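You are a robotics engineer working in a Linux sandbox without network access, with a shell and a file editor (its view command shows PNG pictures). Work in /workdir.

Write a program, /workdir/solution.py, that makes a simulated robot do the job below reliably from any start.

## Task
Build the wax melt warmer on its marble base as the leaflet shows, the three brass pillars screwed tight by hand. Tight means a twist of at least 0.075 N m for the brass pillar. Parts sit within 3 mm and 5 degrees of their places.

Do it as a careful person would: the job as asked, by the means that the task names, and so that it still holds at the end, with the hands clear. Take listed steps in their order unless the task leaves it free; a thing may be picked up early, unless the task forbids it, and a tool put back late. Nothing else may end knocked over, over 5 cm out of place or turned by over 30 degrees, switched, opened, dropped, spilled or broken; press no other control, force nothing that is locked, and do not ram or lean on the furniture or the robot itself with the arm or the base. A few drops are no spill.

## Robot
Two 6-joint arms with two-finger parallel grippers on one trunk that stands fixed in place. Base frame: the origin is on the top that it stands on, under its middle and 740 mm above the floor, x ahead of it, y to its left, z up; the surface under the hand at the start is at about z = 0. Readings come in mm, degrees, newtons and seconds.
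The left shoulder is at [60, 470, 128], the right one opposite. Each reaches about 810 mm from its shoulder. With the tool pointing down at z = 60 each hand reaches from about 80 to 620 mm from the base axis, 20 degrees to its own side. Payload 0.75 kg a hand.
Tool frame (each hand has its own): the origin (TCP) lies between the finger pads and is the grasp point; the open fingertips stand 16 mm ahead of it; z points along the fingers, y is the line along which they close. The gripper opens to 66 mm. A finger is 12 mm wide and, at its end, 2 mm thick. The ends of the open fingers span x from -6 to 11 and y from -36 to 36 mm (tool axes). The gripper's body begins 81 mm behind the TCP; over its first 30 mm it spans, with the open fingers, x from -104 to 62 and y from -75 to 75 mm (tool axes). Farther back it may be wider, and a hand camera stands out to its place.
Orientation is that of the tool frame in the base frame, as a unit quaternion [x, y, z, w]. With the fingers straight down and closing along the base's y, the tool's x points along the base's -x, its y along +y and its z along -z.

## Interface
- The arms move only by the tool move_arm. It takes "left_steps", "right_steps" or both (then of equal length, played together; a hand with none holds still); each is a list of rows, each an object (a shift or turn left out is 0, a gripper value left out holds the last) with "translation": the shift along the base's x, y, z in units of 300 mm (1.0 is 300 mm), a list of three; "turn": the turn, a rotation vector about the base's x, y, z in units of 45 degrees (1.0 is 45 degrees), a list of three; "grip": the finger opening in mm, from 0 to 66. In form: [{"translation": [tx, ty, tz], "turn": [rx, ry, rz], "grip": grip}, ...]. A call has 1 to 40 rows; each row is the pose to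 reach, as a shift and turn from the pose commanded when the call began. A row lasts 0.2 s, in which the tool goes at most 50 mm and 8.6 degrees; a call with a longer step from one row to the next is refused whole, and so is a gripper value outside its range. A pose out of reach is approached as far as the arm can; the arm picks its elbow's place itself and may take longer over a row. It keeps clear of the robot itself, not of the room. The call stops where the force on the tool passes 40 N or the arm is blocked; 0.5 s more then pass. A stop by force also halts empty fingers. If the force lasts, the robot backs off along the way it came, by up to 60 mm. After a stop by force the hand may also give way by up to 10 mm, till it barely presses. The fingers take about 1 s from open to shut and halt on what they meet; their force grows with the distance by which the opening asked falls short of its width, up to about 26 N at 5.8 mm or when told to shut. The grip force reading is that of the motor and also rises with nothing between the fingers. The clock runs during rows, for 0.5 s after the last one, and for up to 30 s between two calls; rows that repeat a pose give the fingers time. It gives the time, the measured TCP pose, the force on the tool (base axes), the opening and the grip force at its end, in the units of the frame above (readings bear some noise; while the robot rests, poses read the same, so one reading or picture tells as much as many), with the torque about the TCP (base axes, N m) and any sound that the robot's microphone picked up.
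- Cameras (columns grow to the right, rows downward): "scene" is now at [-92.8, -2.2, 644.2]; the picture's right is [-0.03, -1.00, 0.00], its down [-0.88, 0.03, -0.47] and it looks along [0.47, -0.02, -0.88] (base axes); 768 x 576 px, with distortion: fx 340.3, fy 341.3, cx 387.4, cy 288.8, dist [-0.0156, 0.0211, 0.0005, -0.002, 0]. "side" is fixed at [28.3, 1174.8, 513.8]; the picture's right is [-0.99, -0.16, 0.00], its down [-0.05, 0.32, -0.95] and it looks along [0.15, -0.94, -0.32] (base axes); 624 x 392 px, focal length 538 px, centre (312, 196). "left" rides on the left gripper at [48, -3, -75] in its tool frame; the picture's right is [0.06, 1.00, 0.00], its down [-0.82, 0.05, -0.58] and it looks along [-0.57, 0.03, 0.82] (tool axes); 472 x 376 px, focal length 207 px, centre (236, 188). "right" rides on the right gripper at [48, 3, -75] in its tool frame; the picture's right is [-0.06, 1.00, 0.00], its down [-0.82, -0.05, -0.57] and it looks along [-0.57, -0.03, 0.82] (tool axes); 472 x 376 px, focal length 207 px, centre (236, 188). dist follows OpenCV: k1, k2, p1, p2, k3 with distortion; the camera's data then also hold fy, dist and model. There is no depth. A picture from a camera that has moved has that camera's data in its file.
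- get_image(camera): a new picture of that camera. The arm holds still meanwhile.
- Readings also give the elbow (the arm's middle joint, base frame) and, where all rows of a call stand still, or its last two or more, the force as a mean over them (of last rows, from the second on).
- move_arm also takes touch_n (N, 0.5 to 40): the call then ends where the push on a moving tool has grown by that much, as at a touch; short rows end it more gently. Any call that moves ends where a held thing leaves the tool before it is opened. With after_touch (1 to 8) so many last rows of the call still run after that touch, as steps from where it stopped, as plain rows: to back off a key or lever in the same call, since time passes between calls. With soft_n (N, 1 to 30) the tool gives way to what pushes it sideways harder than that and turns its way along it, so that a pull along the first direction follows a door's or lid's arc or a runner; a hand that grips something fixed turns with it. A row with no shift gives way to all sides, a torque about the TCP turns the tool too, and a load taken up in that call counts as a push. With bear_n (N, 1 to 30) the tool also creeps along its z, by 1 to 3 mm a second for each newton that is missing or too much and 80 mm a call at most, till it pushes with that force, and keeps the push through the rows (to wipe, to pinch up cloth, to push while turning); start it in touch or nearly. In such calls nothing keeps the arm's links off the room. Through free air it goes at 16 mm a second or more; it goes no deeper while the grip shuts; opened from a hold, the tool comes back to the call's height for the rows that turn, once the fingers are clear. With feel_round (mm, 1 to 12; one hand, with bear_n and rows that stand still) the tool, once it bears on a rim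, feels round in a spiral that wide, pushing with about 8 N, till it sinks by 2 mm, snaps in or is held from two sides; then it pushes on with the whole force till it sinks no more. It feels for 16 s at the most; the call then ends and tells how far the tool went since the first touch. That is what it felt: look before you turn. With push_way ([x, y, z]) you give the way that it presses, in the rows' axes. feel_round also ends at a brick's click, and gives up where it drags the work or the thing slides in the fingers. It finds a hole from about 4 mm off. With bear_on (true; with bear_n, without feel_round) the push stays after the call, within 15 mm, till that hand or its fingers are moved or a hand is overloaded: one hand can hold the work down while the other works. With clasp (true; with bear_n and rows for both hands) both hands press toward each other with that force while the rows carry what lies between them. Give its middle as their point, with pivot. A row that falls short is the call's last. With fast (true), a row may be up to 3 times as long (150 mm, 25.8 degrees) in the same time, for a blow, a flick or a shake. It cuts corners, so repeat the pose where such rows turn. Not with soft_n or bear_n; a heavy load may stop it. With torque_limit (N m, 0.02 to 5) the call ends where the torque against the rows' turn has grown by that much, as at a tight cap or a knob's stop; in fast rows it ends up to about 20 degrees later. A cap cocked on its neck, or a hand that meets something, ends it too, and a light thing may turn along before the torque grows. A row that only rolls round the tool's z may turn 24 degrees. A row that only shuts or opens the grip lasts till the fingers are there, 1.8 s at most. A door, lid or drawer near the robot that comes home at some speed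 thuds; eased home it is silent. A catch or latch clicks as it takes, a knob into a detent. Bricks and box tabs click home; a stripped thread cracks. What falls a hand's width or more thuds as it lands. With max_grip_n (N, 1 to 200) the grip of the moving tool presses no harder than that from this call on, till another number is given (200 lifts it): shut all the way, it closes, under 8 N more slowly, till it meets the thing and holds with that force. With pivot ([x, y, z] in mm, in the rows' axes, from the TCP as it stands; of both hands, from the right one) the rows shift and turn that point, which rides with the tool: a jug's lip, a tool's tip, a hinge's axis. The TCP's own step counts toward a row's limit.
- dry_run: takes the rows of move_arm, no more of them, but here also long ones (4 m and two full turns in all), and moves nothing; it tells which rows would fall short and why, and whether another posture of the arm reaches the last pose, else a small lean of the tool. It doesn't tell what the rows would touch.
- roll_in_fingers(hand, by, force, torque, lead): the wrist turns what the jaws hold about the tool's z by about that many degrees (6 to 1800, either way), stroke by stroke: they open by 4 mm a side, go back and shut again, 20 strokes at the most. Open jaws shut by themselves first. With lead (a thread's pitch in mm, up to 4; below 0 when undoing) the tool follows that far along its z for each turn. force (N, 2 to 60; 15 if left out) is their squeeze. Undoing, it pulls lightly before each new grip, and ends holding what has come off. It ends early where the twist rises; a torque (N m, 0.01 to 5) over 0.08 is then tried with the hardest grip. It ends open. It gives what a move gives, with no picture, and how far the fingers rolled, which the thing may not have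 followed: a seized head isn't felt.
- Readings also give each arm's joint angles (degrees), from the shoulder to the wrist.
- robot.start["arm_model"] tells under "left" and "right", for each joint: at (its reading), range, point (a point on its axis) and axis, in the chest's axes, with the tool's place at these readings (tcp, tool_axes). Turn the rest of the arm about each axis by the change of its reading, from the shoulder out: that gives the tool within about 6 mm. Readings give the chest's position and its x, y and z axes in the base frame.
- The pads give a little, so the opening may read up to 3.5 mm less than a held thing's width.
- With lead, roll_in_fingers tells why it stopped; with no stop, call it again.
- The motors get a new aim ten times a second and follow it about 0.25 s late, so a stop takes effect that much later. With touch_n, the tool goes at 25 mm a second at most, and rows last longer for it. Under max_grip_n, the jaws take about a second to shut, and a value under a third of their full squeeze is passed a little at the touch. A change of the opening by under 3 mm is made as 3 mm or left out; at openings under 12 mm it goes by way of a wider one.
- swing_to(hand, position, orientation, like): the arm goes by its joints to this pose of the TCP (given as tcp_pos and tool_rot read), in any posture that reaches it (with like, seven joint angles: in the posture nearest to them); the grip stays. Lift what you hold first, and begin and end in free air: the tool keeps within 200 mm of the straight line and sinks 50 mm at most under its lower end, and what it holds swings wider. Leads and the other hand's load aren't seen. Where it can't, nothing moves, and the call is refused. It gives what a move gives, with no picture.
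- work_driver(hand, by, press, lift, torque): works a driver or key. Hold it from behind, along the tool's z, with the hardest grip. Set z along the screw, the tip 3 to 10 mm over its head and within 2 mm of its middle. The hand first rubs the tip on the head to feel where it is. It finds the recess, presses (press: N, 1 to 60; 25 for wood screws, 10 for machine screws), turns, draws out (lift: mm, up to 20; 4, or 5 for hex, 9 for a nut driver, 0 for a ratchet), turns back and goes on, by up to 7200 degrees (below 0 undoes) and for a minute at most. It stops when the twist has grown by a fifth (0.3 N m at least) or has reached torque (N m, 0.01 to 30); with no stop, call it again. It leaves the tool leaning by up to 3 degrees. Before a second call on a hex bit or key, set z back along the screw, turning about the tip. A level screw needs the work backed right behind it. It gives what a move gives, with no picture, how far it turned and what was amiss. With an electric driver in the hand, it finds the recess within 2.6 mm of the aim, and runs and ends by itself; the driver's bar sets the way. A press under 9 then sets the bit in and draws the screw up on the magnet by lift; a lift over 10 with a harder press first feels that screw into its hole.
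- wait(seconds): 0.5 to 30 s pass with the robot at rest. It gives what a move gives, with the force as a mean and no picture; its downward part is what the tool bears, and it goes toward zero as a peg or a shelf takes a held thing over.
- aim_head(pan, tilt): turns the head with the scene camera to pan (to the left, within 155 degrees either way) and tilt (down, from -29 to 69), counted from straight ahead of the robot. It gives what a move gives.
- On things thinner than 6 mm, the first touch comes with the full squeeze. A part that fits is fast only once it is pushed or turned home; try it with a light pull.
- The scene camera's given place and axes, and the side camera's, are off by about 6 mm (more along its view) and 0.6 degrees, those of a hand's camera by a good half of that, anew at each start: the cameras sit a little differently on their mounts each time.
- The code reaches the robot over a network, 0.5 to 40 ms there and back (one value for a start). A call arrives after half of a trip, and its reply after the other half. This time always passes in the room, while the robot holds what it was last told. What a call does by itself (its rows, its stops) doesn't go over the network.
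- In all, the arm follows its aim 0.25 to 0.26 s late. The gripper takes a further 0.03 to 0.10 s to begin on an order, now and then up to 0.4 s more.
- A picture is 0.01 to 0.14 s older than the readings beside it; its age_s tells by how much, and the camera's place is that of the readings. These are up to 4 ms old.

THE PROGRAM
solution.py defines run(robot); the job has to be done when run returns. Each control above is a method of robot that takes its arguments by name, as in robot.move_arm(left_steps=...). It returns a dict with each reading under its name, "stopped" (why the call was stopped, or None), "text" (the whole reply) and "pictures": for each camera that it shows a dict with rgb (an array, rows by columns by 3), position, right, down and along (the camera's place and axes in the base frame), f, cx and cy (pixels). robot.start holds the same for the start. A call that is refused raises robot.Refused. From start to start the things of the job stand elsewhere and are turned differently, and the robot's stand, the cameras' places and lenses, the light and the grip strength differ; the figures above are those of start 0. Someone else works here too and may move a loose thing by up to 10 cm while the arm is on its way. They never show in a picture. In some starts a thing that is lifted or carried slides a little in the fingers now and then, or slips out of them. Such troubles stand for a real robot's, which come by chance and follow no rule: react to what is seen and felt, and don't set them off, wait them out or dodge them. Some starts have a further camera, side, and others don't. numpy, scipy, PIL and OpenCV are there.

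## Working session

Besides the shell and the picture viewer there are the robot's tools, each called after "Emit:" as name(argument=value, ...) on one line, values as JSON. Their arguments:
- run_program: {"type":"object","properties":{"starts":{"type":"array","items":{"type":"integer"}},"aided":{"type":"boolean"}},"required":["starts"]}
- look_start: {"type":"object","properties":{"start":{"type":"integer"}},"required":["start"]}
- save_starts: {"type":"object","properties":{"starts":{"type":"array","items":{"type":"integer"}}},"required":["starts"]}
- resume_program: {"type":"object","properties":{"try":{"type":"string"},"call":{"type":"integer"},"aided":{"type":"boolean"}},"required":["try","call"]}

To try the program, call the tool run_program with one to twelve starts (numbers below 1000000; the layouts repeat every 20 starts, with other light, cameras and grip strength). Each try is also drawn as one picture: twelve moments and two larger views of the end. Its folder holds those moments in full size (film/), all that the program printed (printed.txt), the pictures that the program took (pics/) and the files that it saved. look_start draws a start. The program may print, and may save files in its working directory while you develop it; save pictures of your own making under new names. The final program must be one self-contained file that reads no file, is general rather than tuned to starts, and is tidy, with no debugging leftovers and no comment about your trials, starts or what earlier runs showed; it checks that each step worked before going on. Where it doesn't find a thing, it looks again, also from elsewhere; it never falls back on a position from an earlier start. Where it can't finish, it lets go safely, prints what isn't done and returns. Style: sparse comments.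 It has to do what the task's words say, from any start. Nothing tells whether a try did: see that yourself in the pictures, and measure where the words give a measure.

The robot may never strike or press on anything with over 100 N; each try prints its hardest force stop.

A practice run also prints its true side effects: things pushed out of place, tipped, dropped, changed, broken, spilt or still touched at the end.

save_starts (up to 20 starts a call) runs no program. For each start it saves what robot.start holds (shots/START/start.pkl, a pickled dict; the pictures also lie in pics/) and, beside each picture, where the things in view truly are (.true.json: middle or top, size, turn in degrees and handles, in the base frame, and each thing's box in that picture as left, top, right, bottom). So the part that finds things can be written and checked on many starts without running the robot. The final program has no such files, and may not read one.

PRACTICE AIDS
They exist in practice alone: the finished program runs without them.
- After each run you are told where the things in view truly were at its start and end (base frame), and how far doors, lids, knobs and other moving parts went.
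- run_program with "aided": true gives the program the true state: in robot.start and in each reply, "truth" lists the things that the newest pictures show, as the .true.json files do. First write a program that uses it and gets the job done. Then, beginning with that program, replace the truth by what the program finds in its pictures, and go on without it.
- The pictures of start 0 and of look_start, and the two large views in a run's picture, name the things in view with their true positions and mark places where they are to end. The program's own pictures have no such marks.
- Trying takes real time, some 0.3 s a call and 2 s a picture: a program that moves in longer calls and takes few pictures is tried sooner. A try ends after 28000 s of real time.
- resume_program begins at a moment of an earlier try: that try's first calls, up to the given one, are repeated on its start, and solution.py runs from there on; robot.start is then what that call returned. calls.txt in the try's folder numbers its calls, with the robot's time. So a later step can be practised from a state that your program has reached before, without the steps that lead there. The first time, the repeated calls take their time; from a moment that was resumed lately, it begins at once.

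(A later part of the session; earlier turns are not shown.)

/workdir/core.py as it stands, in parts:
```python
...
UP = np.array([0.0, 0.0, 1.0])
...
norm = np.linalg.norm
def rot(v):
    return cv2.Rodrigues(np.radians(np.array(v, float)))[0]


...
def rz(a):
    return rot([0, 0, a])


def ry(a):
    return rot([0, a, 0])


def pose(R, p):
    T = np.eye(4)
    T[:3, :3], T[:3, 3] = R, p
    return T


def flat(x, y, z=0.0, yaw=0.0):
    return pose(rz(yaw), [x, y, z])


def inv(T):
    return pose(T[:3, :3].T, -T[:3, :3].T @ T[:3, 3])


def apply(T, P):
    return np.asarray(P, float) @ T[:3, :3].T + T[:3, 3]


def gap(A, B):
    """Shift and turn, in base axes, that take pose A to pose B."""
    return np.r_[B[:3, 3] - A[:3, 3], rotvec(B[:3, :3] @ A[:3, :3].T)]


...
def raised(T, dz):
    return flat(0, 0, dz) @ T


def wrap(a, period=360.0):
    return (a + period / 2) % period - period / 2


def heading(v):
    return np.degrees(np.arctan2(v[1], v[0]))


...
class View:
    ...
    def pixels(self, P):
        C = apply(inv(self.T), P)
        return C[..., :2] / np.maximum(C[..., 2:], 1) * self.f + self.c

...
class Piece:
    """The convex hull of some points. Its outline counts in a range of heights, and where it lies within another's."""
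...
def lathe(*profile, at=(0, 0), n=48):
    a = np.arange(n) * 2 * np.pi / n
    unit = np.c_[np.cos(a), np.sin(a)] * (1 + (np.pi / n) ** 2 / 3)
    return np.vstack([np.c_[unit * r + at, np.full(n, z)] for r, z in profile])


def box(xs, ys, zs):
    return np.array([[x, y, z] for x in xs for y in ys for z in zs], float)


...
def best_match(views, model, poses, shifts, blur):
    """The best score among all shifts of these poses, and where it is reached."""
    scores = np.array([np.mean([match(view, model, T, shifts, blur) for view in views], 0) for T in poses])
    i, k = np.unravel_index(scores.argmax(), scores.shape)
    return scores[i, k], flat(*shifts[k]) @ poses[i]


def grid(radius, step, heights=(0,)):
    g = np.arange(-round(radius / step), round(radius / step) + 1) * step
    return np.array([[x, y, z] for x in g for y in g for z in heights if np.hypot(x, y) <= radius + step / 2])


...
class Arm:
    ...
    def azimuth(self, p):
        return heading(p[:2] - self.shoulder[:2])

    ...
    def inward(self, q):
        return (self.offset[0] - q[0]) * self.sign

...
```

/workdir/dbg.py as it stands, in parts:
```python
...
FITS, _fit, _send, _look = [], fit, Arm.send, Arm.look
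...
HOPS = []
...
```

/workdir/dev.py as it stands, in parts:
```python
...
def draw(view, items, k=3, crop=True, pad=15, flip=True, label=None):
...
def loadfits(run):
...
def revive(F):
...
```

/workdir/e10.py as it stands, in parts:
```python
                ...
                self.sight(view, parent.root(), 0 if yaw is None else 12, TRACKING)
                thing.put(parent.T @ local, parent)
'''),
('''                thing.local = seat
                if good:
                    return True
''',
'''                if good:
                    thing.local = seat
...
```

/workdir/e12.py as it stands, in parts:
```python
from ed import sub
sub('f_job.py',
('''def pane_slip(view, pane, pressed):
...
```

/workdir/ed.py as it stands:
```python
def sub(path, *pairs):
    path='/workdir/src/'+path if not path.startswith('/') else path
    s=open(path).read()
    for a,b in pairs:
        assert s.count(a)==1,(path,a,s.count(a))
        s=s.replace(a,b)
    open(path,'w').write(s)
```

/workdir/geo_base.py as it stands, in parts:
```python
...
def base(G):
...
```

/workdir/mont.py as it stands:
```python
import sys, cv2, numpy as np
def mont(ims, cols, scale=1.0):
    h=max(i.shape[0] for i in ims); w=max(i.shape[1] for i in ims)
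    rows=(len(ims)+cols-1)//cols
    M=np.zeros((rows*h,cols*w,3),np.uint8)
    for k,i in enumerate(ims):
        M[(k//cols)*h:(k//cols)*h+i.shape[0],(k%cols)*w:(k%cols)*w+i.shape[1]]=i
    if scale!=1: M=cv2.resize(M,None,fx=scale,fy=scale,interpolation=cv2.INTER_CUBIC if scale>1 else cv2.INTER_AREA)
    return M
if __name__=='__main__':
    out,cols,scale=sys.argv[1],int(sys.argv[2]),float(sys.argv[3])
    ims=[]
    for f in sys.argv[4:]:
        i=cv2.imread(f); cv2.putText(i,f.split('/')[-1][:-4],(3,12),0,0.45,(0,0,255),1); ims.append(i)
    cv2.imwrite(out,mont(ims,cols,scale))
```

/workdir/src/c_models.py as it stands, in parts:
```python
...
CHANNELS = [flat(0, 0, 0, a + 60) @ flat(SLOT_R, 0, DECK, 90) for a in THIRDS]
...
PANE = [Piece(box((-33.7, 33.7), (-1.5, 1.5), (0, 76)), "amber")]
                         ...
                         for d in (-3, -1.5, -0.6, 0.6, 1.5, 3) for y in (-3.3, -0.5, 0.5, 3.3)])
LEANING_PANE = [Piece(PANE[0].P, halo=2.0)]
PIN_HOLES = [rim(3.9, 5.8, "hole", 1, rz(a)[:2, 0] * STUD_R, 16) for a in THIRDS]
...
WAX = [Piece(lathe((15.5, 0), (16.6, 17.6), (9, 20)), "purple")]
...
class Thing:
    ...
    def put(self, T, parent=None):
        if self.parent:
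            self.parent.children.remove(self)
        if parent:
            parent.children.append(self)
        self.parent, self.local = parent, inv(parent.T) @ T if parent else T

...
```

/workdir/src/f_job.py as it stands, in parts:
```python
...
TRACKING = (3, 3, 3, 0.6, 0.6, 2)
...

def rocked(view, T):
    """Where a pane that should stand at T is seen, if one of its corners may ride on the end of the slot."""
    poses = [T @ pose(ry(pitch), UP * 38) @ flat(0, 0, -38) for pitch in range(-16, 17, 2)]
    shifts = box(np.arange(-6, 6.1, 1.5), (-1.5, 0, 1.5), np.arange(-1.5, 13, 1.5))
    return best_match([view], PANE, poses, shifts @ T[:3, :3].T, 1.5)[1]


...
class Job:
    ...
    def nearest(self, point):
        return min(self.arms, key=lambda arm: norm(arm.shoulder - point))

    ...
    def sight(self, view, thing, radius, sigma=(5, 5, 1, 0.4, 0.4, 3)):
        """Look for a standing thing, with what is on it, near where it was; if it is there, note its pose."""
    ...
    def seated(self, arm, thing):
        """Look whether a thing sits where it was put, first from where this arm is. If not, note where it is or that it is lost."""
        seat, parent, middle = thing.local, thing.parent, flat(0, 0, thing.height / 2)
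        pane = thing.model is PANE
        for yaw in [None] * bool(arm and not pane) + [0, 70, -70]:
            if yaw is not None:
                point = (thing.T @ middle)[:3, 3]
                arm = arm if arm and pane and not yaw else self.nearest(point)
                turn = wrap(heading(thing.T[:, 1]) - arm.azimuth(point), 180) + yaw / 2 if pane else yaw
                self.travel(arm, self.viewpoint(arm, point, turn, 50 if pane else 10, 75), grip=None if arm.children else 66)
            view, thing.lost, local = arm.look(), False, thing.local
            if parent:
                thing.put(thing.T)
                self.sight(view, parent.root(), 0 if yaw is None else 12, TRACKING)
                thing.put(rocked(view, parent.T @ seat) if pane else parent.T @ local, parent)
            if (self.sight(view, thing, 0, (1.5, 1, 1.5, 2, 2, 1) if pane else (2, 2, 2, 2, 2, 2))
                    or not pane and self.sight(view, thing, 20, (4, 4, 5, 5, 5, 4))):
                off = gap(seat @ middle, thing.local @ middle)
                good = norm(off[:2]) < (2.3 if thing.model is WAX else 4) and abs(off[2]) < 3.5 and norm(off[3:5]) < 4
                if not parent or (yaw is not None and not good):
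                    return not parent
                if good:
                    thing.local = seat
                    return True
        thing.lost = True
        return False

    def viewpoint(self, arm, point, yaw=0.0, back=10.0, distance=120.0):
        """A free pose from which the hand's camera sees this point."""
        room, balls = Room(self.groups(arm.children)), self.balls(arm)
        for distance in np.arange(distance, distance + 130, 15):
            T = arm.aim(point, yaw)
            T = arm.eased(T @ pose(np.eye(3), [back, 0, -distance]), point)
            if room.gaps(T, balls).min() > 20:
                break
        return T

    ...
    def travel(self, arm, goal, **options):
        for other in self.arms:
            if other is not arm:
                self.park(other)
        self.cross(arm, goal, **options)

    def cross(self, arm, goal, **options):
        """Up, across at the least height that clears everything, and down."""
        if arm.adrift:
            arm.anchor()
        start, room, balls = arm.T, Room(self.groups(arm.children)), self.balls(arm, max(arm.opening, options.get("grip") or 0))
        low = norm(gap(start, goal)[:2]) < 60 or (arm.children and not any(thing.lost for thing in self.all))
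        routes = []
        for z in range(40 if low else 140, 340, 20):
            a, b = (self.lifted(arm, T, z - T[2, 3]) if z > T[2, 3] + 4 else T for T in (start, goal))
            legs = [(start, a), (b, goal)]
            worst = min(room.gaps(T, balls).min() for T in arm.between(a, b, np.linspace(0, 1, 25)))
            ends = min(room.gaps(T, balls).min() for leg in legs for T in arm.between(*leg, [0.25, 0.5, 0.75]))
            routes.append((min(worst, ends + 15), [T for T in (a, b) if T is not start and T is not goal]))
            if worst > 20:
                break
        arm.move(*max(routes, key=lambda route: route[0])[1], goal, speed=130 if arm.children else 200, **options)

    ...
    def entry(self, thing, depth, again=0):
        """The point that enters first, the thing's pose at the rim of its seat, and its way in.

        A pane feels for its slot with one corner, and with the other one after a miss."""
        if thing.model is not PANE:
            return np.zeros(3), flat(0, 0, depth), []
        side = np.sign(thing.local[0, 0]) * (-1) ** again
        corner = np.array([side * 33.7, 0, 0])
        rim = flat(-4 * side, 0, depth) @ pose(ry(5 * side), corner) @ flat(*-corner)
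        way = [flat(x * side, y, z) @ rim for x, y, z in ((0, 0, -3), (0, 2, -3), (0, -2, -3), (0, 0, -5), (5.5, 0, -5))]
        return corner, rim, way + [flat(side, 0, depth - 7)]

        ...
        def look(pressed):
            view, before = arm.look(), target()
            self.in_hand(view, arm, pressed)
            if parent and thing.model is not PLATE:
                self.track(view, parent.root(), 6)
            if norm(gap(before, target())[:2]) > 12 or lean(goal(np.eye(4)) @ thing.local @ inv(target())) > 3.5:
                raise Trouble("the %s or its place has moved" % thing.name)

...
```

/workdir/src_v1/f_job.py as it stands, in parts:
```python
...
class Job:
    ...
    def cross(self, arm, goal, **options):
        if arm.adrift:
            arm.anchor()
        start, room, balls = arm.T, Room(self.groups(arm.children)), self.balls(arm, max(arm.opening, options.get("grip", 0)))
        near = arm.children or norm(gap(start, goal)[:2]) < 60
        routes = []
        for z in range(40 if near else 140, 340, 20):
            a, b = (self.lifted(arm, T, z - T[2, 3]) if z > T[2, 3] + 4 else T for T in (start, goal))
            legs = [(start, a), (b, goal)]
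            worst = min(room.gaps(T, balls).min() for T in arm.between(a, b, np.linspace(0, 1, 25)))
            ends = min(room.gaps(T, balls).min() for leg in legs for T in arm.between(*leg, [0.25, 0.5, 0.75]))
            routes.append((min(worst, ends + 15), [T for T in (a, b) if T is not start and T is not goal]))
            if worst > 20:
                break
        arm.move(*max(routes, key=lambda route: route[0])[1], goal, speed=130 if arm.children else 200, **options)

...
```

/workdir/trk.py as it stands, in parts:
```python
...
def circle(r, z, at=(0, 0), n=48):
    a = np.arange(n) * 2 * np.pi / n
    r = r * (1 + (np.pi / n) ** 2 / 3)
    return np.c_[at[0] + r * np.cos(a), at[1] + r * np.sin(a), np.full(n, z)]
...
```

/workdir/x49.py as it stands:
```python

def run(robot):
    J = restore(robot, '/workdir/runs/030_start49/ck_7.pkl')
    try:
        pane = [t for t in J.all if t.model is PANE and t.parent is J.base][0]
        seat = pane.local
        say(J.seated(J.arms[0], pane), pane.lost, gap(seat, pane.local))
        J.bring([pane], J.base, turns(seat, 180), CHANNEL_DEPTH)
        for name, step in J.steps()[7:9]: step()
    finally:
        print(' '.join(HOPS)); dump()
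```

Emit:
resume_program(try="030_start49", call=283)

```text
start 49: the program crashed; ended at 1267 s after 296 calls; force stops 0; side effects: none; picture: runs/034_start49/film.png
truly, at the start (base frame, mm): marble warmer base middle [364.0, 34.0, 15.0], turned -71.0 degrees; teal tealight holder middle [193.0, 91.0, 13.0], turned 98.0 degrees; red night light middle [185.0, 251.0, 11.0], turned 49.0 degrees; amber pane middle [291.0, 201.0, 48.0], turned -86.0 degrees; amber pane middle [340.0, 205.0, 48.0], turned -86.0 degrees; amber pane middle [390.0, 208.0, 48.0], turned -86.0 degrees; black top plate middle [145.0, -211.0, 9.0], turned 82.0 degrees; white melt dish middle [528.0, -279.0, 11.0], turned 140.0 degrees; purple wax melt middle [483.0, 301.0, 10.0], turned -152.0 degrees; brass pillar middle [293.0, -98.0, 59.0], turned -95.0 degrees; brass pillar middle [342.0, -102.0, 59.0], turned -95.0 degrees; brass pillar middle [392.0, -106.0, 59.0], turned -95.0 degrees; pillar block middle [342.0, -102.0, 11.0], turned -95.0 degrees; pane stand middle [340.0, 205.0, 12.0], turned -86.0 degrees; warmer leaflet middle [607.0, 2.0, 133.0], turned -81.0 degrees; medium mould tube middle [373.0, -380.0, 40.0], turned -90.0 degrees
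truly, at the end (base frame, mm): marble warmer base middle [364.0, 36.0, 15.0], turned -69.0 degrees; teal tealight holder middle [364.0, 36.0, 31.0], turned 119.0 degrees; red night light middle [364.0, 36.0, 48.0], turned 54.0 degrees; amber pane middle [394.0, 11.0, 56.0], turned -129.0 degrees; amber pane middle [370.0, 75.0, 56.0], turned -9.0 degrees; amber pane middle [390.0, 208.0, 48.0], turned -86.0 degrees; black top plate middle [145.0, -211.0, 9.0], turned 82.0 degrees; white melt dish middle [528.0, -279.0, 11.0], turned 140.0 degrees; purple wax melt middle [483.0, 301.0, 10.0], turned -152.0 degrees; brass pillar middle [416.0, 56.0, 71.0], turned -80.0 degrees; brass pillar middle [320.0, 72.0, 71.0], turned -81.0 degrees; brass pillar middle [355.0, -19.0, 71.0], turned -81.0 degrees; pane stand middle [341.0, 205.0, 12.0], turned -86.0 degrees; wide mould tube middle [278.0, -380.0, 31.0], turned -90.0 degrees; yellow mould foot middle [278.0, -470.0, 10.0], turned -90.0 degrees; warmer leaflet middle [607.0, 2.0, 133.0], turned -81.0 degrees
pane [ 1.3 -0.9 14.4  0.6  0.   0.2]
  TROUBLE t923 c437 f82 the amber pane does not sit right 65.7 [384.6 124.3 131.6]
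  SLID t944 c445 f86 amber pane [ 3.8 -0.8 12.6  0.4 -0.  -0.3]
  TROUBLE t964 c453 f91 the amber pane does not sit right 65.7 [384.5 124.7 131.7]
  SLID t984 c461 f95 amber pane [ 4.1 -0.7 13.5  0.3 -0.  -0.3]
  TROUBLE t1004 c469 f100 the amber pane does not sit right 66.0 [384.1 124.4 131.2]
  SLID t1025 c477 f104 amber pane [ 3.9 -0.8 12.6  0.4 -0.  -0.2]
  TROUBLE t1045 c485 f109 the amber pane does not sit right 66.0 [384.5 124.3 132.9]
  SLID t1065 c493 f113 amber pane [ 3.8 -1.3 12.6  0.8 -0.  -0.3]
  TROUBLE t1089 c504 f118 the amber pane does not sit right 65.7 [384.3 124.1 132. ]
  SLID t1110 c512 f122 amber pane [ 3.6 -1.1 13.6  0.8 -0.  -0.2]
  TROUBLE t1130 c520 f127 the amber pane does not sit right 66.0 [385.1 123.9 131.8]
  SLID t1151 c528 f131 amber pane [ 3.2 -0.3 12.7  0.3 -0.  -0.3]
  TROUBLE t1175 c539 f136 the amber pane does not sit right 66.0 [384.  124.3 132.1]
  SLID t1200 c550 f140 amber pane [ 2.7 -1.  13.3  0.7 -0.5 -0.1]
  TROUBLE t1224 c561 f145 the amber pane does not sit right 65.7 [384.6 124.2 132.4]
  SLID t1245 c569 f149 amber pane [ 5.4 -1.8 16.4  0.8  0.  -0.2]
  SLID t1247 c571 f151 amber pane [-0.1 -0.2  3.   0.4 -0.  -0.1]
  TROUBLE t1267 c579 f154 the amber pane does not sit right 65.7 [384.8 124.8 132. ]
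pan pan pan pan pan pan pan pan pan pan pan pan pan pan pan pan
Traceback (most recent call last):
  File "solution.py", line 1522, in run
    for name, step in J.steps()[7:9]: step()
                                      ~~~~^^
  File "solution.py", line 1372, in <lambda>
    + [("pane %d in its channel" % n, lambda: self.fill(PANE, CHANNELS, 180, CHANNEL_DEPTH)) for n in (1, 2, 3)]
                                              ~~~~~~~~~^^^^^^^^^^^^^^^^^^^^^^^^^^^^^^^^^^^^
  File "solution.py", line 1354, in fill
    return self.bring(loose, self.base, turns(seat, step), depth)
           ~~~~~~~~~~^^^^^^^^^^^^^^^^^^^^^^^^^^^^^^^^^^^^^^^^^^^^
  File "solution.py", line 1221, in bring
    return self.persist(attempt, tries)
           ~~~~~~~~~~~~^^^^^^^^^^^^^^^^
  File "solution.py", line 1037, in persist
    raise Failure(why)
<run_path>.Failure: the amber pane does not sit right
```

```bash
cd /workdir && grep -v "^left_\|^right_\|^chest\|^head\|^time\|joints allow\|track" runs/034_start49/log.txt | cut -c1-130 | head -42; python3 - <<'EOF'
from dev import *
F=loadfits('034_start49')
idx=[i for i,e in enumerate(F) if e['name']=='amber pane' and e['by']=='seated'][:6]
cv2.imwrite('v/a.png',mont([draw(F[i]['view'],[(F[i]['model'],F[i]['T'])],k=2.2,crop=True,pad=35,label=f"{i} {F[i]['share']:.2f}") for i in idx],3,1))
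EOF
```

```text
      fit0 seated sight marble base 0.87 442 [-0.3 -0.   0.5 -0.3 -0.5 -0.3]
      fit1 seated sight amber pane 1.00 66 [-0.8 -0.1  0.2 -0.7  0.2  0.1]
 seated False amber pane 1.00 [-0.8 -0.1  0.2 -0.7  0.2  0.1]
False False [ 8.1  3.6  4.   5.4 -9.9  0.1]
  SQUARED t569 c297 f5 [ 0.2  0.   0.7 -0.2  1.9  0.1] [0.3, 5.8, 13.3]
 pick t569 c297 f5 r amber pane tilt 14 open 2.1 [ 0.2  0.   0.7 -0.2  1.9  0.1]
      fit5 in_hand refit amber pane 0.93 127 [ 0.  -0.1  0.   0.4  0.  -0. ]
      fit7 in_hand refit amber pane 0.99 134 [-0.  -0.1 -0.   0.1 -0.  -0.1]
  SLID t579 c301 f8 amber pane [-1.  -0.1  0.7  0.1 -3.5 -0.1]
   down (0, 0) -3 [-0.   0.3 -0.2  0.  -0.1 -0.1] [0.1, 1.1, 10.3]
 place t586 c303 f9 amber pane
      fit9 seated sight marble base 0.87 298 [-0.9  1.5 -0.6  0.1 -0.1  0. ]
      fit10 seated sight amber pane 0.57 54 [ 0.3  0.3  0.7  0.   0.9 -0.3]
 seated False amber pane 0.57 [ 0.3  0.3  0.7  0.   0.9 -0.3]
  TROUBLE t598 c307 f11 the amber pane does not sit right 66.0 [435.9 -26.1 131.1]
 pick t614 c313 f14 r amber pane tilt 14 open 2.1 [ 1.5  0.5  0.2 -0.4  0.7  0.2]
      fit14 in_hand refit amber pane 0.97 121 [ 0.  -0.4 -0.   0.5  0.  -0.2]
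  SLID t618 c315 f15 amber pane [ 3.2 -0.3 11.6  0.5 -0.5 -0.2]
      fit16 in_hand refit amber pane 0.95 119 [ 0.  -0.1 -0.   0.1  0.  -0. ]
   down (0, 0) -3 [-0.   0.6  0.1  0.2 -0.2 -0.2] [1.4, 0.6, 6.5]
 place t628 c319 f18 amber pane
      fit18 seated sight marble base 0.86 292 [-1.4  1.  -0.8  0.1 -0.1  0.2]
      fit19 seated sight amber pane 0.53 50 [ 1.   1.   1.1  2.7 -0.7 -0. ]
      fit20 seated sight marble base 0.87 401 [ 0.4 -0.4  0.9 -0.3 -0.4  0.6]
      fit21 seated sight amber pane 1.00 45 [-0.  -0.3 -0.7 -0.7  0.5  0.2]
 seated True amber pane 1.00 [-0.  -0.3 -0.7 -0.7  0.5  0.2]
 pick t666 c333 f25 l amber pane tilt 8 open 2.1 [ 0.1  0.3  0.4 -0.3  0.4 -0. ]
      fit25 in_hand refit amber pane 0.77 75 [ 0.  -0.4  0.   0.1  0.   0.1]
  SLID t674 c335 f26 amber pane [ 2.9 -0.4  7.7  0.1  0.   0.1]
      fit27 in_hand refit amber pane 0.81 79 [ 0.  -0.3 -0.   0.2  0.   0. ]
   down (0, 0) -3 [-0.4  0.1 -1.1  0.3  0.2 -0.1] [0.0, -1.7, 9.5]
 place t688 c342 f29 amber pane
      fit29 seated sight marble base 0.93 261 [ 1.1 -2.1 -1.  -0.4 -0.6  0.3]
      fit30 seated sight amber pane 0.69 47 [ 0.1  0.8  0.2  0.4 -1.2 -0. ]
 seated False amber pane 0.69 [ 0.1  0.8  0.2  0.4 -1.2 -0. ]
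  TROUBLE t698 c346 f31 the amber pane does not sit right 65.7 [384.3 124.3 132.1]
 pick t716 c353 f34 l amber pane tilt 8 open 2.1 [-0.2  0.4 -2.7 -0.3  0.   0.3]
      fit34 in_hand refit amber pane 0.77 74 [-0.  -0.7  0.   0.2 -0.  -0.2]
  SLID t721 c355 f35 amber pane [ 3.6 -0.7 13.1  0.2 -0.  -0.2]
      fit36 in_hand refit amber pane 0.85 82 [ 0.  -0.2 -0.   0.1  0.   0. ]
   down (0, 0) -3 [-0.   0.8 -0.9  0.1  0.2 -0. ] [0.3, -1.2, 8.2]
 place t732 c360 f38 amber pane
```

View /workdir/v/a.png

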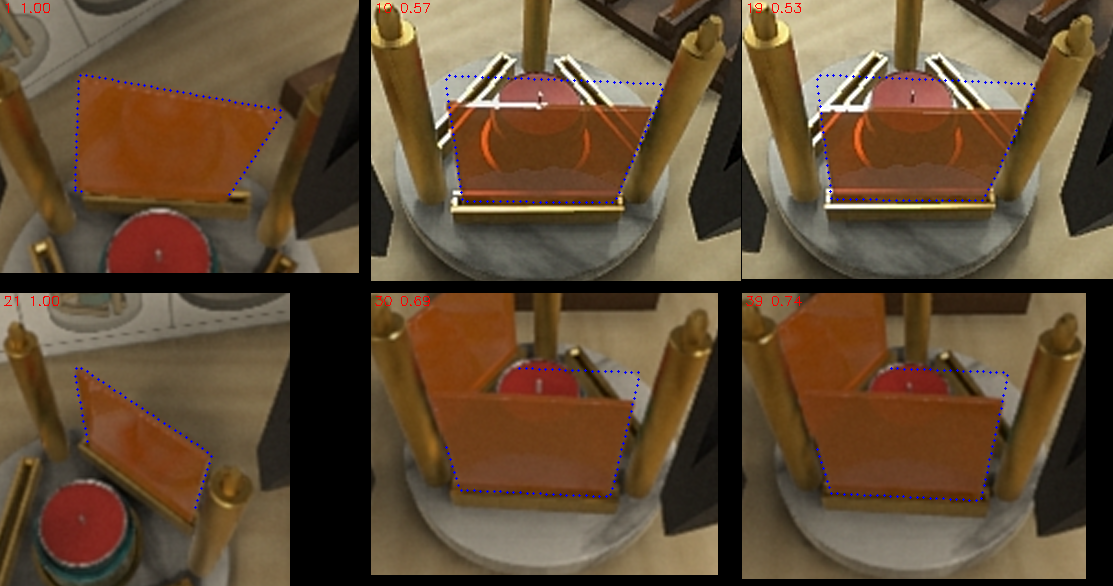

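```bash
cd /workdir && cat > t60.py <<'EOF'
from dev import *
import sys
FACE=[Piece(PANE[0].P,"amber",heights=(16,80))]
def riding(view,T):
    shifts=box(np.arange(-4.5,4.6,1.5),(-1.5,0,1.5),(-2,0,2))@T[:3,:3].T
    def tipped(p):
        corner=np.array([33.7*np.sign(p),0,0]); return T@flat(-8*np.sign(p),0)@pose(ry(p),corner)@flat(*-corner)
    a=best_match([view],FACE,[T@pose(ry(p),[0,0,0]) for p in (-1.5,0,1.5)],shifts,1.5)
    b=best_match([view],FACE,[tipped(p*s) for p in range(8,17,2) for s in (1,-1)],shifts,1.5)
    return a[0],b[0],gap(np.eye(4),inv(T)@b[1])
for run in ('032','033','034'):
    F=loadfits(run); last=None
    for i,e in enumerate(F):
        if e['name']=='marble base': base=e['T']
        if e['name']=='amber pane' and e['by']=='seated' and e['rgb'] is not last:
            last=e['rgb']
            T=min((base@c for c in CHANNELS),key=lambda c:norm(gap(c,e['T'])[:2]))
            print(run,i,'%.2f %.2f %s'%riding(e['view'],T))
EOF
python3 t60.py
```

```text
032 1 0.49 0.70 [  8.76  -0.     5.01   0.   -12.    -0.  ]
032 3 0.32 0.50 [  7.49  -0.     3.85  -0.   -10.    -0.  ]
032 7 0.58 0.68 [  7.49   0.     3.85   0.   -10.     0.  ]
033 1 0.48 0.70 [  8.76   0.     5.01   0.   -12.    -0.  ]
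033 12 0.38 0.54 [-11.99   0.     5.85   0.    10.     0.  ]
034 1 0.48 0.70 [  8.76   0.     5.01  -0.   -12.     0.  ]
034 10 0.62 0.36 [ 7.67 -1.5   2.69  0.   -8.   -0.  ]
034 19 0.49 0.39 [-7.67 -1.5   4.69 -0.    8.   -0.  ]
034 21 0.68 0.61 [ 6.17  0.    2.69  0.   -8.    0.  ]
034 30 0.36 0.33 [-7.67  0.    6.69  0.    8.    0.  ]
034 39 0.35 0.33 [ 6.17  1.5   6.69  0.   -8.    0.  ]
034 48 0.36 0.32 [-7.67 -1.5   6.69  0.    8.    0.  ]
034 57 0.36 0.32 [-7.67 -1.5   6.69  0.    8.    0.  ]
034 66 0.32 0.29 [-6.17 -1.5   2.69  0.    8.   -0.  ]
034 68 0.28 0.27 [ 11.5   -1.5    6.15   0.   -14.    -0.  ]
034 70 0.39 0.36 [-8.76 -1.5   5.01 -0.   12.    0.  ]
034 72 0.33 0.30 [-6.17 -1.5   2.69 -0.    8.   -0.  ]
034 81 0.36 0.34 [-7.67 -1.5   6.69  0.    8.   -0.  ]
034 90 0.35 0.31 [ 6.17  1.5   6.69 -0.   -8.    0.  ]
034 99 0.35 0.34 [-7.67 -1.5   6.69 -0.    8.   -0.  ]
034 108 0.36 0.33 [-7.67  0.    6.69  0.    8.   -0.  ]
034 117 0.35 0.33 [-7.67  0.    6.69 -0.    8.   -0.  ]
034 126 0.36 0.32 [ 6.17  1.5   6.69  0.   -8.    0.  ]
034 135 0.36 0.33 [-7.67  0.    6.69 -0.    8.   -0.  ]
034 144 0.36 0.32 [-7.67 -1.5   6.69  0.    8.    0.  ]
034 153 0.36 0.31 [ 6.17  1.5   6.69  0.   -8.    0.  ]
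```

```bash
cd /workdir && cat > /tmp/e.py <<'EOF'
from ed import sub
sub('c_models.py',
('LEANING_PANE = ','PANE_FACE = [Piece(PANE[0].P, "amber", heights=(16, 80))]\nLEANING_PANE = '))
sub('f_job.py',
('''def rocked(view, T):
    """Where a pane that should stand at T is seen, if one of its corners may ride on the end of the slot."""
    poses = [T @ pose(ry(pitch), UP * 38) @ flat(0, 0, -38) for pitch in range(-16, 17, 2)]
    shifts = box(np.arange(-6, 6.1, 1.5), (-1.5, 0, 1.5), np.arange(-1.5, 13, 1.5))
    return best_match([view], PANE, poses, shifts @ T[:3, :3].T, 1.5)[1]
''','''def pitched(pitch, shift):
    """A pane in its slot, turned about one bottom corner, which is shifted inward."""
    side = np.sign(pitch)
    return pose(ry(pitch), [side * (33.7 - shift), 0, 0]) @ flat(-side * 33.7, 0)
'''),
('''        pane = thing.model is PANE
        for yaw in [None] * bool(arm and not pane) + [0, 70, -70]:
            if yaw is not None:
                point = (thing.T @ middle)[:3, 3]
                arm = arm if arm and pane and not yaw else self.nearest(point)
                turn = wrap(heading(thing.T[:, 1]) - arm.azimuth(point), 180) + yaw / 2 if pane else yaw
                self.travel(arm, self.viewpoint(arm, point, turn, 50 if pane else 10, 75), grip=None if arm.children else 66)
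''','''        for yaw in [None] * bool(arm) + [0, 70, -70]:
            if yaw is not None:
                arm = self.nearest(thing.T[:3, 3])
                self.travel(arm, self.viewpoint(arm, (thing.T @ middle)[:3, 3], yaw, distance=75))
'''),
('''                thing.put(rocked(view, parent.T @ seat) if pane else parent.T @ local, parent)
            if (self.sight(view, thing, 0, (1.5, 1, 1.5, 2, 2, 1) if pane else (2, 2, 2, 2, 2, 2))
                    or not pane and self.sight(view, thing, 20, (4, 4, 5, 5, 5, 4))):
                off = gap(seat @ middle, thing.local @ middle)
''','''                thing.put(parent.T @ local, parent)
            if self.sight(view, thing, 0, (2, 2, 2, 2, 2, 2)) or self.sight(view, thing, 20, (4, 4, 5, 5, 5, 4)):
                off = gap(seat @ middle, thing.local @ middle)
                if thing.model is PANE and parent is self.base and abs(off[:3] @ seat[:3, 1]) < 4:
                    thing.local = seat
                    return self.plumb(arm, thing)
'''),
('''    def viewpoint(self''','''    def plumb(self, arm, pane):
        """Look at a pane's face from over the base. If a corner rides on the end of its channel, note its pose."""
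        point, seat = apply(pane.T, UP * 38), pane.local
        yaws = {a: wrap(heading(point - self.base.T[:3, 3]) - a.azimuth(point)) for a in self.arms}
        arm = arm if abs(yaws[arm]) < 135 else min(self.arms, key=lambda a: abs(yaws[a]))
        self.travel(arm, self.viewpoint(arm, point, np.clip(yaws[arm], -135, 135), 50, 75), grip=66)
        view = arm.look()
        self.sight(view, self.base, 12, TRACKING)
        shifts = box(np.arange(-4, 4.1), np.arange(-2, 2.1), [0]) @ pane.T[:3, :3].T
        straight = best_match([view], PANE_FACE, [pane.T @ pitched(a, 0) for a in range(-2, 3)], shifts, 1.0)
        riding = best_match([view], PANE_FACE, [pane.T @ pitched(a, 8) for a in np.r_[-16:-7, 8:17]], shifts, 1.0)
        if riding[0] > straight[0] + 0.07:
            pane.put(riding[1], self.base)
        return pane.local is seat

    def viewpoint(self'''),
('''        side = np.sign(thing.local[0, 0]) * (-1) ** again
        corner = np.array([side * 33.7, 0, 0])
        rim = flat(-4 * side, 0, depth) @ pose(ry(5 * side), corner) @ flat(*-corner)
''','''        side = np.sign(thing.local[0, 0]) * (-1) ** again
        rim = raised(pitched(5 * side, 4), depth)
'''),
('return corner, rim, way','return np.array([side * 33.7, 0, 0]), rim, way'),
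('options.get("grip") or 0','options.get("grip", 0)'))
EOF
python3 /tmp/e.py
cat >> dbg.py <<'EOF'
_bm = best_match
def best_match(views, model, poses, shifts, blur):
    r = _bm(views, model, poses, shifts, blur)
    if model is PANE_FACE:
        v = views[0]
        FITS.append(dict(who='plumb', by='plumb', name='face', rgb=v.rgb, f=v.f, c=v.c, cam=v.T.copy(), solids=list(v.solids), model=model, T0=poses[len(poses) // 2], T=r[1], sigma=0, frame=None, share=r[0], count=0))
        HOPS.append('%.2f' % r[0])
    return r
EOF
./build.sh dbg.py x49.py
cat > t60.py <<'EOF'
from dev import *
for run in ('032','033','034'):
    F=loadfits(run); last=None
    for i,e in enumerate(F[:70]):
        if e['name']=='marble base': base=e['T']
        if e['name']=='amber pane' and e['by']=='seated' and e['rgb'] is not last:
            last=e['rgb']; view=e['view']
            T=min((base@c for c in CHANNELS),key=lambda c:norm(gap(c,e['T'])[:2]))
            shifts = box(np.arange(-4, 4.1), np.arange(-2, 2.1), [0]) @ T[:3, :3].T
            a = best_match([view], PANE_FACE, [T @ pitched(a, 0) for a in range(-2, 3)], shifts, 1.0)
            b = best_match([view], PANE_FACE, [T @ pitched(a, 8) for a in np.r_[-16:-7, 8:17]], shifts, 1.0)
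            print(run,i,'in' if (view.T[:3,3]-T[:3,3])@(base[:3,3]-T[:3,3])>0 else 'out','%.2f %.2f'%(a[0],b[0]),gap(np.eye(4),inv(T)@b[1]))
EOF
python3 t60.py
```

```text
032 1 in 0.41 0.67 [  8.38   1.     6.43   0.   -11.     0.  ]
032 3 out 0.27 0.47 [  8.38  -2.     6.43   0.   -11.    -0.  ]
032 7 out 0.51 0.63 [ 5.59  1.    5.27  0.   -9.   -0.  ]
033 1 in 0.38 0.66 [  8.38   1.     6.43  -0.   -11.    -0.  ]
033 12 out 0.33 0.49 [-11.49  -1.     5.85   0.    10.     0.  ]
034 1 in 0.39 0.66 [  8.38   1.     6.43  -0.   -11.     0.  ]
034 10 out 0.59 0.29 [-7.67  1.    4.69 -0.    8.    0.  ]
034 19 out 0.41 0.33 [-7.67 -2.    4.69 -0.    8.   -0.  ]
034 21 out 0.63 0.53 [ 5.67  1.    4.69  0.   -8.    0.  ]
034 30 out 0.34 0.27 [-5.67  0.    4.69  0.    8.    0.  ]
034 39 out 0.33 0.26 [-6.59  2.    5.27 -0.    9.   -0.  ]
034 48 out 0.34 0.27 [-6.67 -1.    4.69  0.    8.    0.  ]
034 57 out 0.34 0.28 [-5.67  0.    4.69  0.    8.    0.  ]
034 66 out 0.22 0.21 [-5.67  0.    4.69  0.    8.   -0.  ]
034 68 out 0.18 0.21 [ 11.    -2.     8.15   0.   -14.    -0.  ]
```

Emit:
resume_program(try="030_start49", call=283)

```text
start 49: the program ran to its end; ended at 699 s after 64 calls; force stops 0; side effects: none; picture: runs/035_start49/film.png
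truly, at the start (base frame, mm): marble warmer base middle [364.0, 34.0, 15.0], turned -71.0 degrees; teal tealight holder middle [193.0, 91.0, 13.0], turned 98.0 degrees; red night light middle [185.0, 251.0, 11.0], turned 49.0 degrees; amber pane middle [291.0, 201.0, 48.0], turned -86.0 degrees; amber pane middle [340.0, 205.0, 48.0], turned -86.0 degrees; amber pane middle [390.0, 208.0, 48.0], turned -86.0 degrees; black top plate middle [145.0, -211.0, 9.0], turned 82.0 degrees; white melt dish middle [528.0, -279.0, 11.0], turned 140.0 degrees; purple wax melt middle [483.0, 301.0, 10.0], turned -152.0 degrees; brass pillar middle [293.0, -98.0, 59.0], turned -95.0 degrees; brass pillar middle [342.0, -102.0, 59.0], turned -95.0 degrees; brass pillar middle [392.0, -106.0, 59.0], turned -95.0 degrees; pillar block middle [342.0, -102.0, 11.0], turned -95.0 degrees; pane stand middle [340.0, 205.0, 12.0], turned -86.0 degrees; warmer leaflet middle [607.0, 2.0, 133.0], turned -81.0 degrees; medium mould tube middle [373.0, -380.0, 40.0], turned -90.0 degrees
truly, at the end (base frame, mm): marble warmer base middle [364.0, 36.0, 15.0], turned -69.0 degrees; teal tealight holder middle [364.0, 36.0, 31.0], turned 119.0 degrees; red night light middle [364.0, 36.0, 48.0], turned 54.0 degrees; amber pane middle [395.0, 11.0, 56.0], turned -129.0 degrees; amber pane middle [370.0, 75.0, 56.0], turned -9.0 degrees; amber pane middle [328.0, 22.0, 56.0], turned -69.0 degrees; black top plate middle [145.0, -211.0, 9.0], turned 82.0 degrees; white melt dish middle [528.0, -279.0, 11.0], turned 140.0 degrees; purple wax melt middle [483.0, 301.0, 10.0], turned -152.0 degrees; brass pillar middle [416.0, 56.0, 71.0], turned -80.0 degrees; brass pillar middle [320.0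, 72.0, 71.0], turned -81.0 degrees; brass pillar middle [355.0, -19.0, 71.0], turned -81.0 degrees; pillar block middle [343.0, -101.0, 11.0], turned -95.0 degrees; pane stand middle [342.0, 205.0, 12.0], turned -86.0 degrees; warmer leaflet middle [607.0, 2.0, 133.0], turned -81.0 degrees; wide mould tube middle [278.0, -380.0, 31.0], turned -90.0 degrees
False False [ 6.8  5.1  6.4  5.5 -9.5  0. ]
  SQUARED t571 c299 f8 [ 0.8  0.   2.9 -0.3  2.1  0.1] [-0.5, 1.3, 12.5]
  SLID t578 c301 f9 amber pane [-0.6  0.1 -3.5  0.3  0.   0.1]
  SLID t580 c303 f11 amber pane [-1.4 -0.3  1.3  0.2 -4.5 -0. ]
0.40 0.66 pan 0.66 0.39 pan 0.62 0.40 pan 0.62 0.30
```

```bash
cd /workdir && python3 - <<'EOF'
from dev import *
ims=[]
for run,idx in (('035',(8,10)),('034',(5,7))):
    F=loadfits(run)
    for i in idx:
        e=F[i]; v=e['view']; print(i,e['name'],e['who'])
        im=cv2.resize(v.rgb[...,::-1],None,fx=3,fy=3,interpolation=cv2.INTER_CUBIC)
        U=v.pixels(apply(e['T'],box((-33.7,33.7),(-1.5,1.5),(0,76))))
        for u in U: cv2.circle(im,tuple(((u+.5)*3-.5).round().astype(int).tolist()),2,(255,0,0),-1)
        c=int(U[:,0].mean()*3); ims.append(np.ascontiguousarray(im[:,c-110:c+110][::-1,::-1][300:]))
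cv2.imwrite('v/a.png',mont(ims,4,1))
EOF
```

```text
8 amber pane in_hand
10 amber pane in_hand
5 amber pane in_hand
7 amber pane in_hand
```

View /workdir/v/a.png

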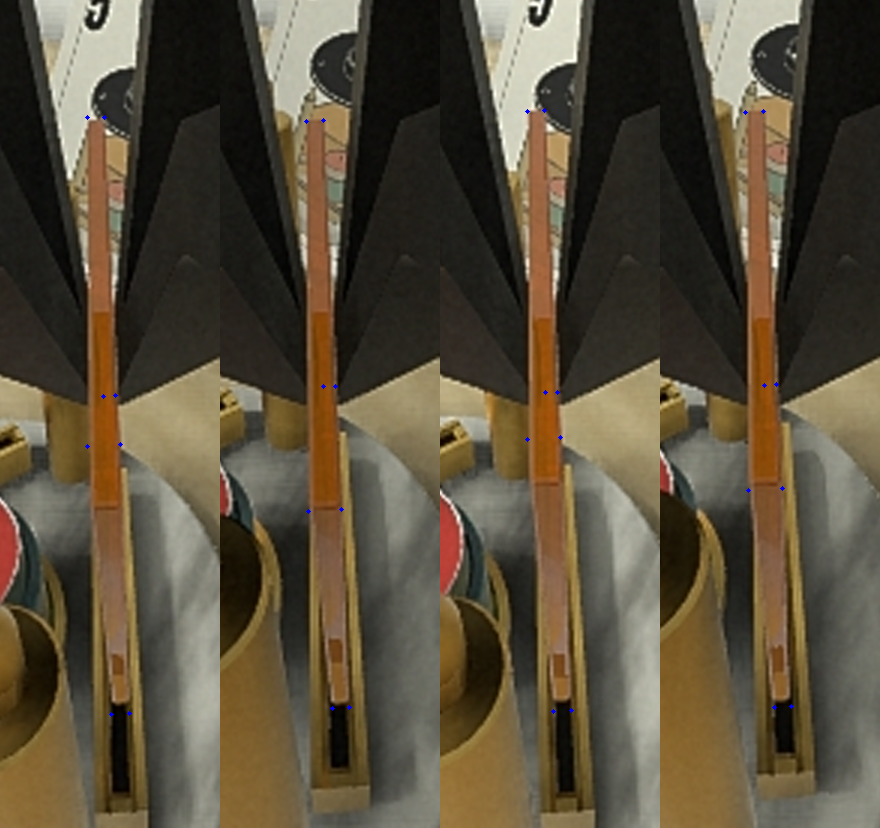

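```bash
cd /workdir && cat t57.py; python3 - <<'EOF'
from dev import *
for r in ('3','8'):
    S=pickle.load(open(f'runs/031_start{r}/shots.pkl','rb'))
    print(r,[(i,s['tag'],s['name'].split()[-1]) for i,s in enumerate(S)])
print(S[2]['truth'])
EOF
cat runs/031_start3/printed.txt | grep -v "^left\|^right" | head -40
```

```text
from dev import *
import sys
ims=[]
for r in sys.argv[1:]:
    S=revive(pickle.load(open(f'runs/{r}/shots.pkl','rb')))
    for e in S:
        if e['tag']=='head0': continue
        v=e['view']; h={'teal holder':26,'night light':16,'melt dish':22,'wax melt':20}[e['name']]
        u=v.pixels(apply(e['T'],UP*h/2)); w=60 if e['tag']!='head' else 30
        im=cv2.getRectSubPix(np.ascontiguousarray(v.rgb[...,::-1]),(2*w,2*w),tuple(map(float,u)))
        im=cv2.resize(im,(180,180),interpolation=cv2.INTER_CUBIC)
        ims.append(im if e['tag']=='head' else im[::-1,::-1].copy())
cv2.imwrite('v/a.png',mont(ims,8,1))
3 [(0, 'head0', 'base'), (1, 'hand', 'holder'), (2, 'hand', 'holder'), (3, 'hand', 'holder'), (4, 'head', 'holder'), (5, 'hand', 'light'), (6, 'hand', 'light'), (7, 'hand', 'light'), (8, 'head', 'light'), (9, 'hand', 'dish'), (10, 'hand', 'dish'), (11, 'hand', 'dish'), (12, 'head', 'dish'), (13, 'hand', 'melt'), (14, 'hand', 'melt'), (15, 'hand', 'melt'), (16, 'head', 'melt')]
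8 [(0, 'head0', 'base'), (1, 'hand', 'holder'), (2, 'hand', 'holder'), (3, 'hand', 'holder'), (4, 'head', 'holder'), (5, 'hand', 'light'), (6, 'hand', 'light'), (7, 'hand', 'light'), (8, 'head', 'light'), (9, 'hand', 'dish'), (10, 'hand', 'dish'), (11, 'hand', 'dish'), (12, 'head', 'dish'), (13, 'hand', 'melt'), (14, 'hand', 'melt'), (15, 'hand', 'melt'), (16, 'head', 'melt'), (17, 'pre', 'melt'), (18, 'hand', 'melt'), (19, 'hand', 'melt'), (20, 'hand', 'melt'), (21, 'head', 'melt')]
[{'name': 'marble warmer base', 'centre': [297.0, 82.0, 15.0], 'size': [140.0, 140.0, 30.0], 'yaw': -100.0, 'tilt': 0, 'foot_top_z': [0.0, 30.0]}, {'name': 'teal tealight holder', 'centre': [153.0, 32.0, 23.0], 'size': [46.0, 46.0, 26.0], 'yaw': 163.0, 'tilt': 90, 'foot_top_z': [-6.0, 52.0]}, {'name': 'red night light', 'centre': [421.0, 7.0, 11.0], 'size': [38.0, 38.0, 21.0], 'yaw': 119.0, 'tilt': 0, 'foot_top_z': [0.0, 21.0]}, {'name': 'amber pane', 'centre': [207.0, 248.0, 48.0], 'size': [68.0, 3.0, 76.0], 'yaw': -93.0, 'tilt': 0, 'foot_top_z': [10.0, 86.0]}, {'name': 'amber pane', 'centre': [257.0, 246.0, 48.0], 'size': [68.0, 3.0, 76.0], 'yaw': -93.0, 'tilt': 0, 'foot_top_z': [10.0, 86.0]}, {'name': 'amber pane', 'centre': [307.0, 244.0, 48.0], 'size': [68.0, 3.0, 76.0], 'yaw': -93.0, 'tilt': 0, 'foot_top_z': [10.0, 86.0]}, {'name': 'black top plate', 'centre': [349.0, -219.0, 9.0], 'size': [135.0, 136.0, 17.0], 'yaw': -92.0, 'tilt': 0, 'foot_top_z': [0.0, 17.0]}, {'name': 'white melt dish', 'centre': [484.0, -217.0, 11.0], 'size': [60.0, 60.0, 22.0], 'yaw': -123.0, 'tilt': 0, 'foot_top_z': [0.0, 23.0]}, {'name': 'purple wax melt', 'centre': [396.0, 256.0, 10.0], 'size': [33.0, 33.0, 20.0], 'yaw': 9.0, 'tilt': 0, 'foot_top_z': [0.0, 20.0]}, {'name': 'brass pillar', 'centre': [235.0, -56.0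, 59.0], 'size': [14.0, 14.0, 105.0], 'yaw': -93.0, 'tilt': 0, 'foot_top_z': [6.0, 111.0]}, {'name': 'brass pillar', 'centre': [285.0, -58.0, 59.0], 'size': [14.0, 14.0, 105.0], 'yaw': -93.0, 'tilt': 0, 'foot_top_z': [6.0, 111.0]}, {'name': 'brass pillar', 'centre': [335.0, -61.0, 59.0], 'size': [14.0, 14.0, 105.0], 'yaw': -93.0, 'tilt': 0, 'foot_top_z': [6.0, 111.0]}, {'name': 'pillar block', 'centre': [285.0, -58.0, 11.0], 'size': [42.0, 150.0, 22.0], 'yaw': -93.0, 'tilt': 0, 'foot_top_z': [0.0, 22.0]}, {'name': 'pane stand', 'centre': [257.0, 246.0, 12.0], 'size': [90.0, 150.0, 24.0], 'yaw': -93.0, 'tilt': 0, 'foot_top_z': [0.0, 24.0]}, {'name': 'red mould foot', 'centre': [323.0, -420.0, 10.0], 'size': [44.0, 44.0, 20.0], 'yaw': -90.0, 'tilt': 0, 'foot_top_z': [0.0, 20.0]}, {'name': 'yellow mould foot', 'centre': [228.0, -420.0, 10.0], 'size': [51.0, 51.0, 20.0], 'yaw': -90.0, 'tilt': 0, 'foot_top_z': [0.0, 20.0]}]
seen [-1.   5.1 -0.6  0.   0.  -0. ]
opening 44.7
put [-0.6 -0.5 -1.2 -0.1  0.2  0. ] [-1.0, -0.4, 5.7] 44.7
holder 0 [240.1 -39.3  22. ] [ 0.3  1.  -0. ]
X holder no way
  TROUBLE t161 c55 f24 no way 66.0 [ 289.7 -489.8  258.1]
seen [-2.1 -4.4 -0.2 -0.   0.  -0. ]
opening 37.0
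put [-0.2  0.5 -1.   0.4 -0.1  0.1] [0.8, -0.2, 3.2] 37.0
light 0 [162.8 121.1  19.1] [ 0.7 -0.7 -0. ]
X light no way
  TROUBLE t230 c78 f26 no way 65.7 [289.3 489.4 257.6]
seen [ 4.7 -3.3 -1.6  0.1 -0.  -0. ]
opening 58.9
put [-0.   0.5 -1.7 -0.1 -0.1 -0.3] [-2.6, -5.5, 0.6] 58.9
dish 0 [239.8  79.1  30.9] [ 0.5 -0.9 -0. ]
X dish no way
  TROUBLE t293 c100 f28 no way 65.7 [289.2 490.  258.9]
seen [-5.3  1.3 -0.1  0.  -0.  -0. ]
opening 31.8
put [ 0.5 -0.7 -1.2 -0.3 -0.2 -0.1] [-3.8, 0.6, 5.3] 31.8
wax 0 [335.4 291.6  16.3] [-0.  1.  0.]
X wax no way
  TROUBLE t352 c122 f30 no way 65.8 [288.9 489.8 257.2]
```

```bash
cd /workdir && cat > t61.py <<'EOF'
from dev import *
BODY={'teal holder':[Piece(lathe((23,0),(23,26)),'teal')],
      'night light':[rim(17.9,16,'red'),Piece(lathe((19,0),(19,16)),'white',halo=0.2)],
      'melt dish':[rim(30,22.4,'china'),Piece(lathe((24,0),(30,6.5),(30,22)),'china',halo=-0.5)],
      'wax melt':WAX}
H={'teal holder':26,'night light':16,'melt dish':22.4,'wax melt':20}
def attitudes(point,h,step):
    return [pose(rz(a)@ry(t),point)@flat(0,0,-h/2) for t in range(0,181,step) for a in np.arange(0,360,360/max(1,round(360/step*np.sin(np.radians(t)))))]
def locate(views,body,h,point):
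    s,T=best_match(views,body,attitudes(point,h,30),grid(16,4,range(-12,13,4)),3)
    mid=flat(0,0,h/2)
    for turn,step,blur in ((12,2,2),(5,1,1.2)):
        s,T=best_match(views,body,[T@mid@pose(rot(r),[0,0,0])@inv(mid) for r in grid(1.5*turn,turn)],grid(2*step,step,np.arange(-2,3)*step),blur)
    return s,T
if __name__=='__main__':
  ims=[]; rng=np.random.default_rng(0)
  for r,idx in (('3',(1,5,9,13)),('8',(1,5,9,13,18))):
    S=revive(pickle.load(open(f'runs/031_start{r}/shots.pkl','rb')))
    for i in idx:
        e=S[i]; n=e['name']; views=[S[i+k]['view'] for k in range(3)]; h=H[n]
        tr=[t for t in e['truth'] if n.split()[-1] in t['name'] and n.split()[0] in t['name']][0]
        t=time.time(); s,T=locate(views,BODY[n],h,np.array(tr['centre'])+rng.uniform(-8,8,3))
        flip=T@flat(0,0,h)@pose(ry(180),[0,0,0])
        s2=best_match(views,BODY[n],[flip],grid(1,1,(-1,0,1)),1.2)[0]
        print(r,n,'%.2f flipped %.2f'%(s,s2),apply(T,UP*h/2)-tr['centre'],T[:3,2],e['T'][:3,2],tr['tilt'],'%.1fs'%(time.time()-t))
        for v in views:
            v.solids=[]; ims.append(cv2.resize(draw(v,[(BODY[n],T)],k=2.5,pad=10),(170,170)))
  cv2.imwrite('v/a.png',mont(ims,9,1))
EOF
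python3 t61.py
```

```text
3 teal holder 0.60 flipped 0.60 [-5.81  0.32 -1.34] [0.29 0.96 0.  ] [ 0.26  0.97 -0.  ] 90 0.9s
3 night light 0.24 flipped 0.17 [-11.74   4.01   1.6 ] [-0.66  0.73  0.21] [ 0.7  -0.71 -0.  ] 90 1.2s
3 melt dish 0.61 flipped 0.26 [-5.29  2.67  8.7 ] [-0.27 -0.29 -0.92] [ 0.5  -0.87 -0.  ] 0 1.7s
3 wax melt 0.68 flipped 0.69 [-10.04   2.05   0.04] [-0.   -1.   -0.09] [-0.01  1.    0.01] 87 0.6s
8 teal holder 0.66 flipped 0.66 [ 4.72 -0.46 -3.33] [ 0.22  0.97 -0.09] [ 0.26  0.97 -0.  ] 90 0.9s
8 night light 0.25 flipped 0.20 [ 4.81 -8.19  1.66] [-0.16 -0.89  0.42] [ 0.26  0.97 -0.01] 90 1.2s
8 melt dish 0.55 flipped 0.28 [ 3.8  -1.24  7.45] [ 0.11  0.21 -0.97] [0.86 0.51 0.  ] 0 1.8s
8 wax melt 0.67 flipped 0.66 [2.99 1.73 0.36] [-0.31 -0.95 -0.09] [0.26 0.97 0.  ] 87 0.7s
8 wax melt 0.72 flipped 0.72 [ 2.85  2.14 -1.04] [0. 0. 1.] [ 0.  0. -1.] 180 0.7s
```

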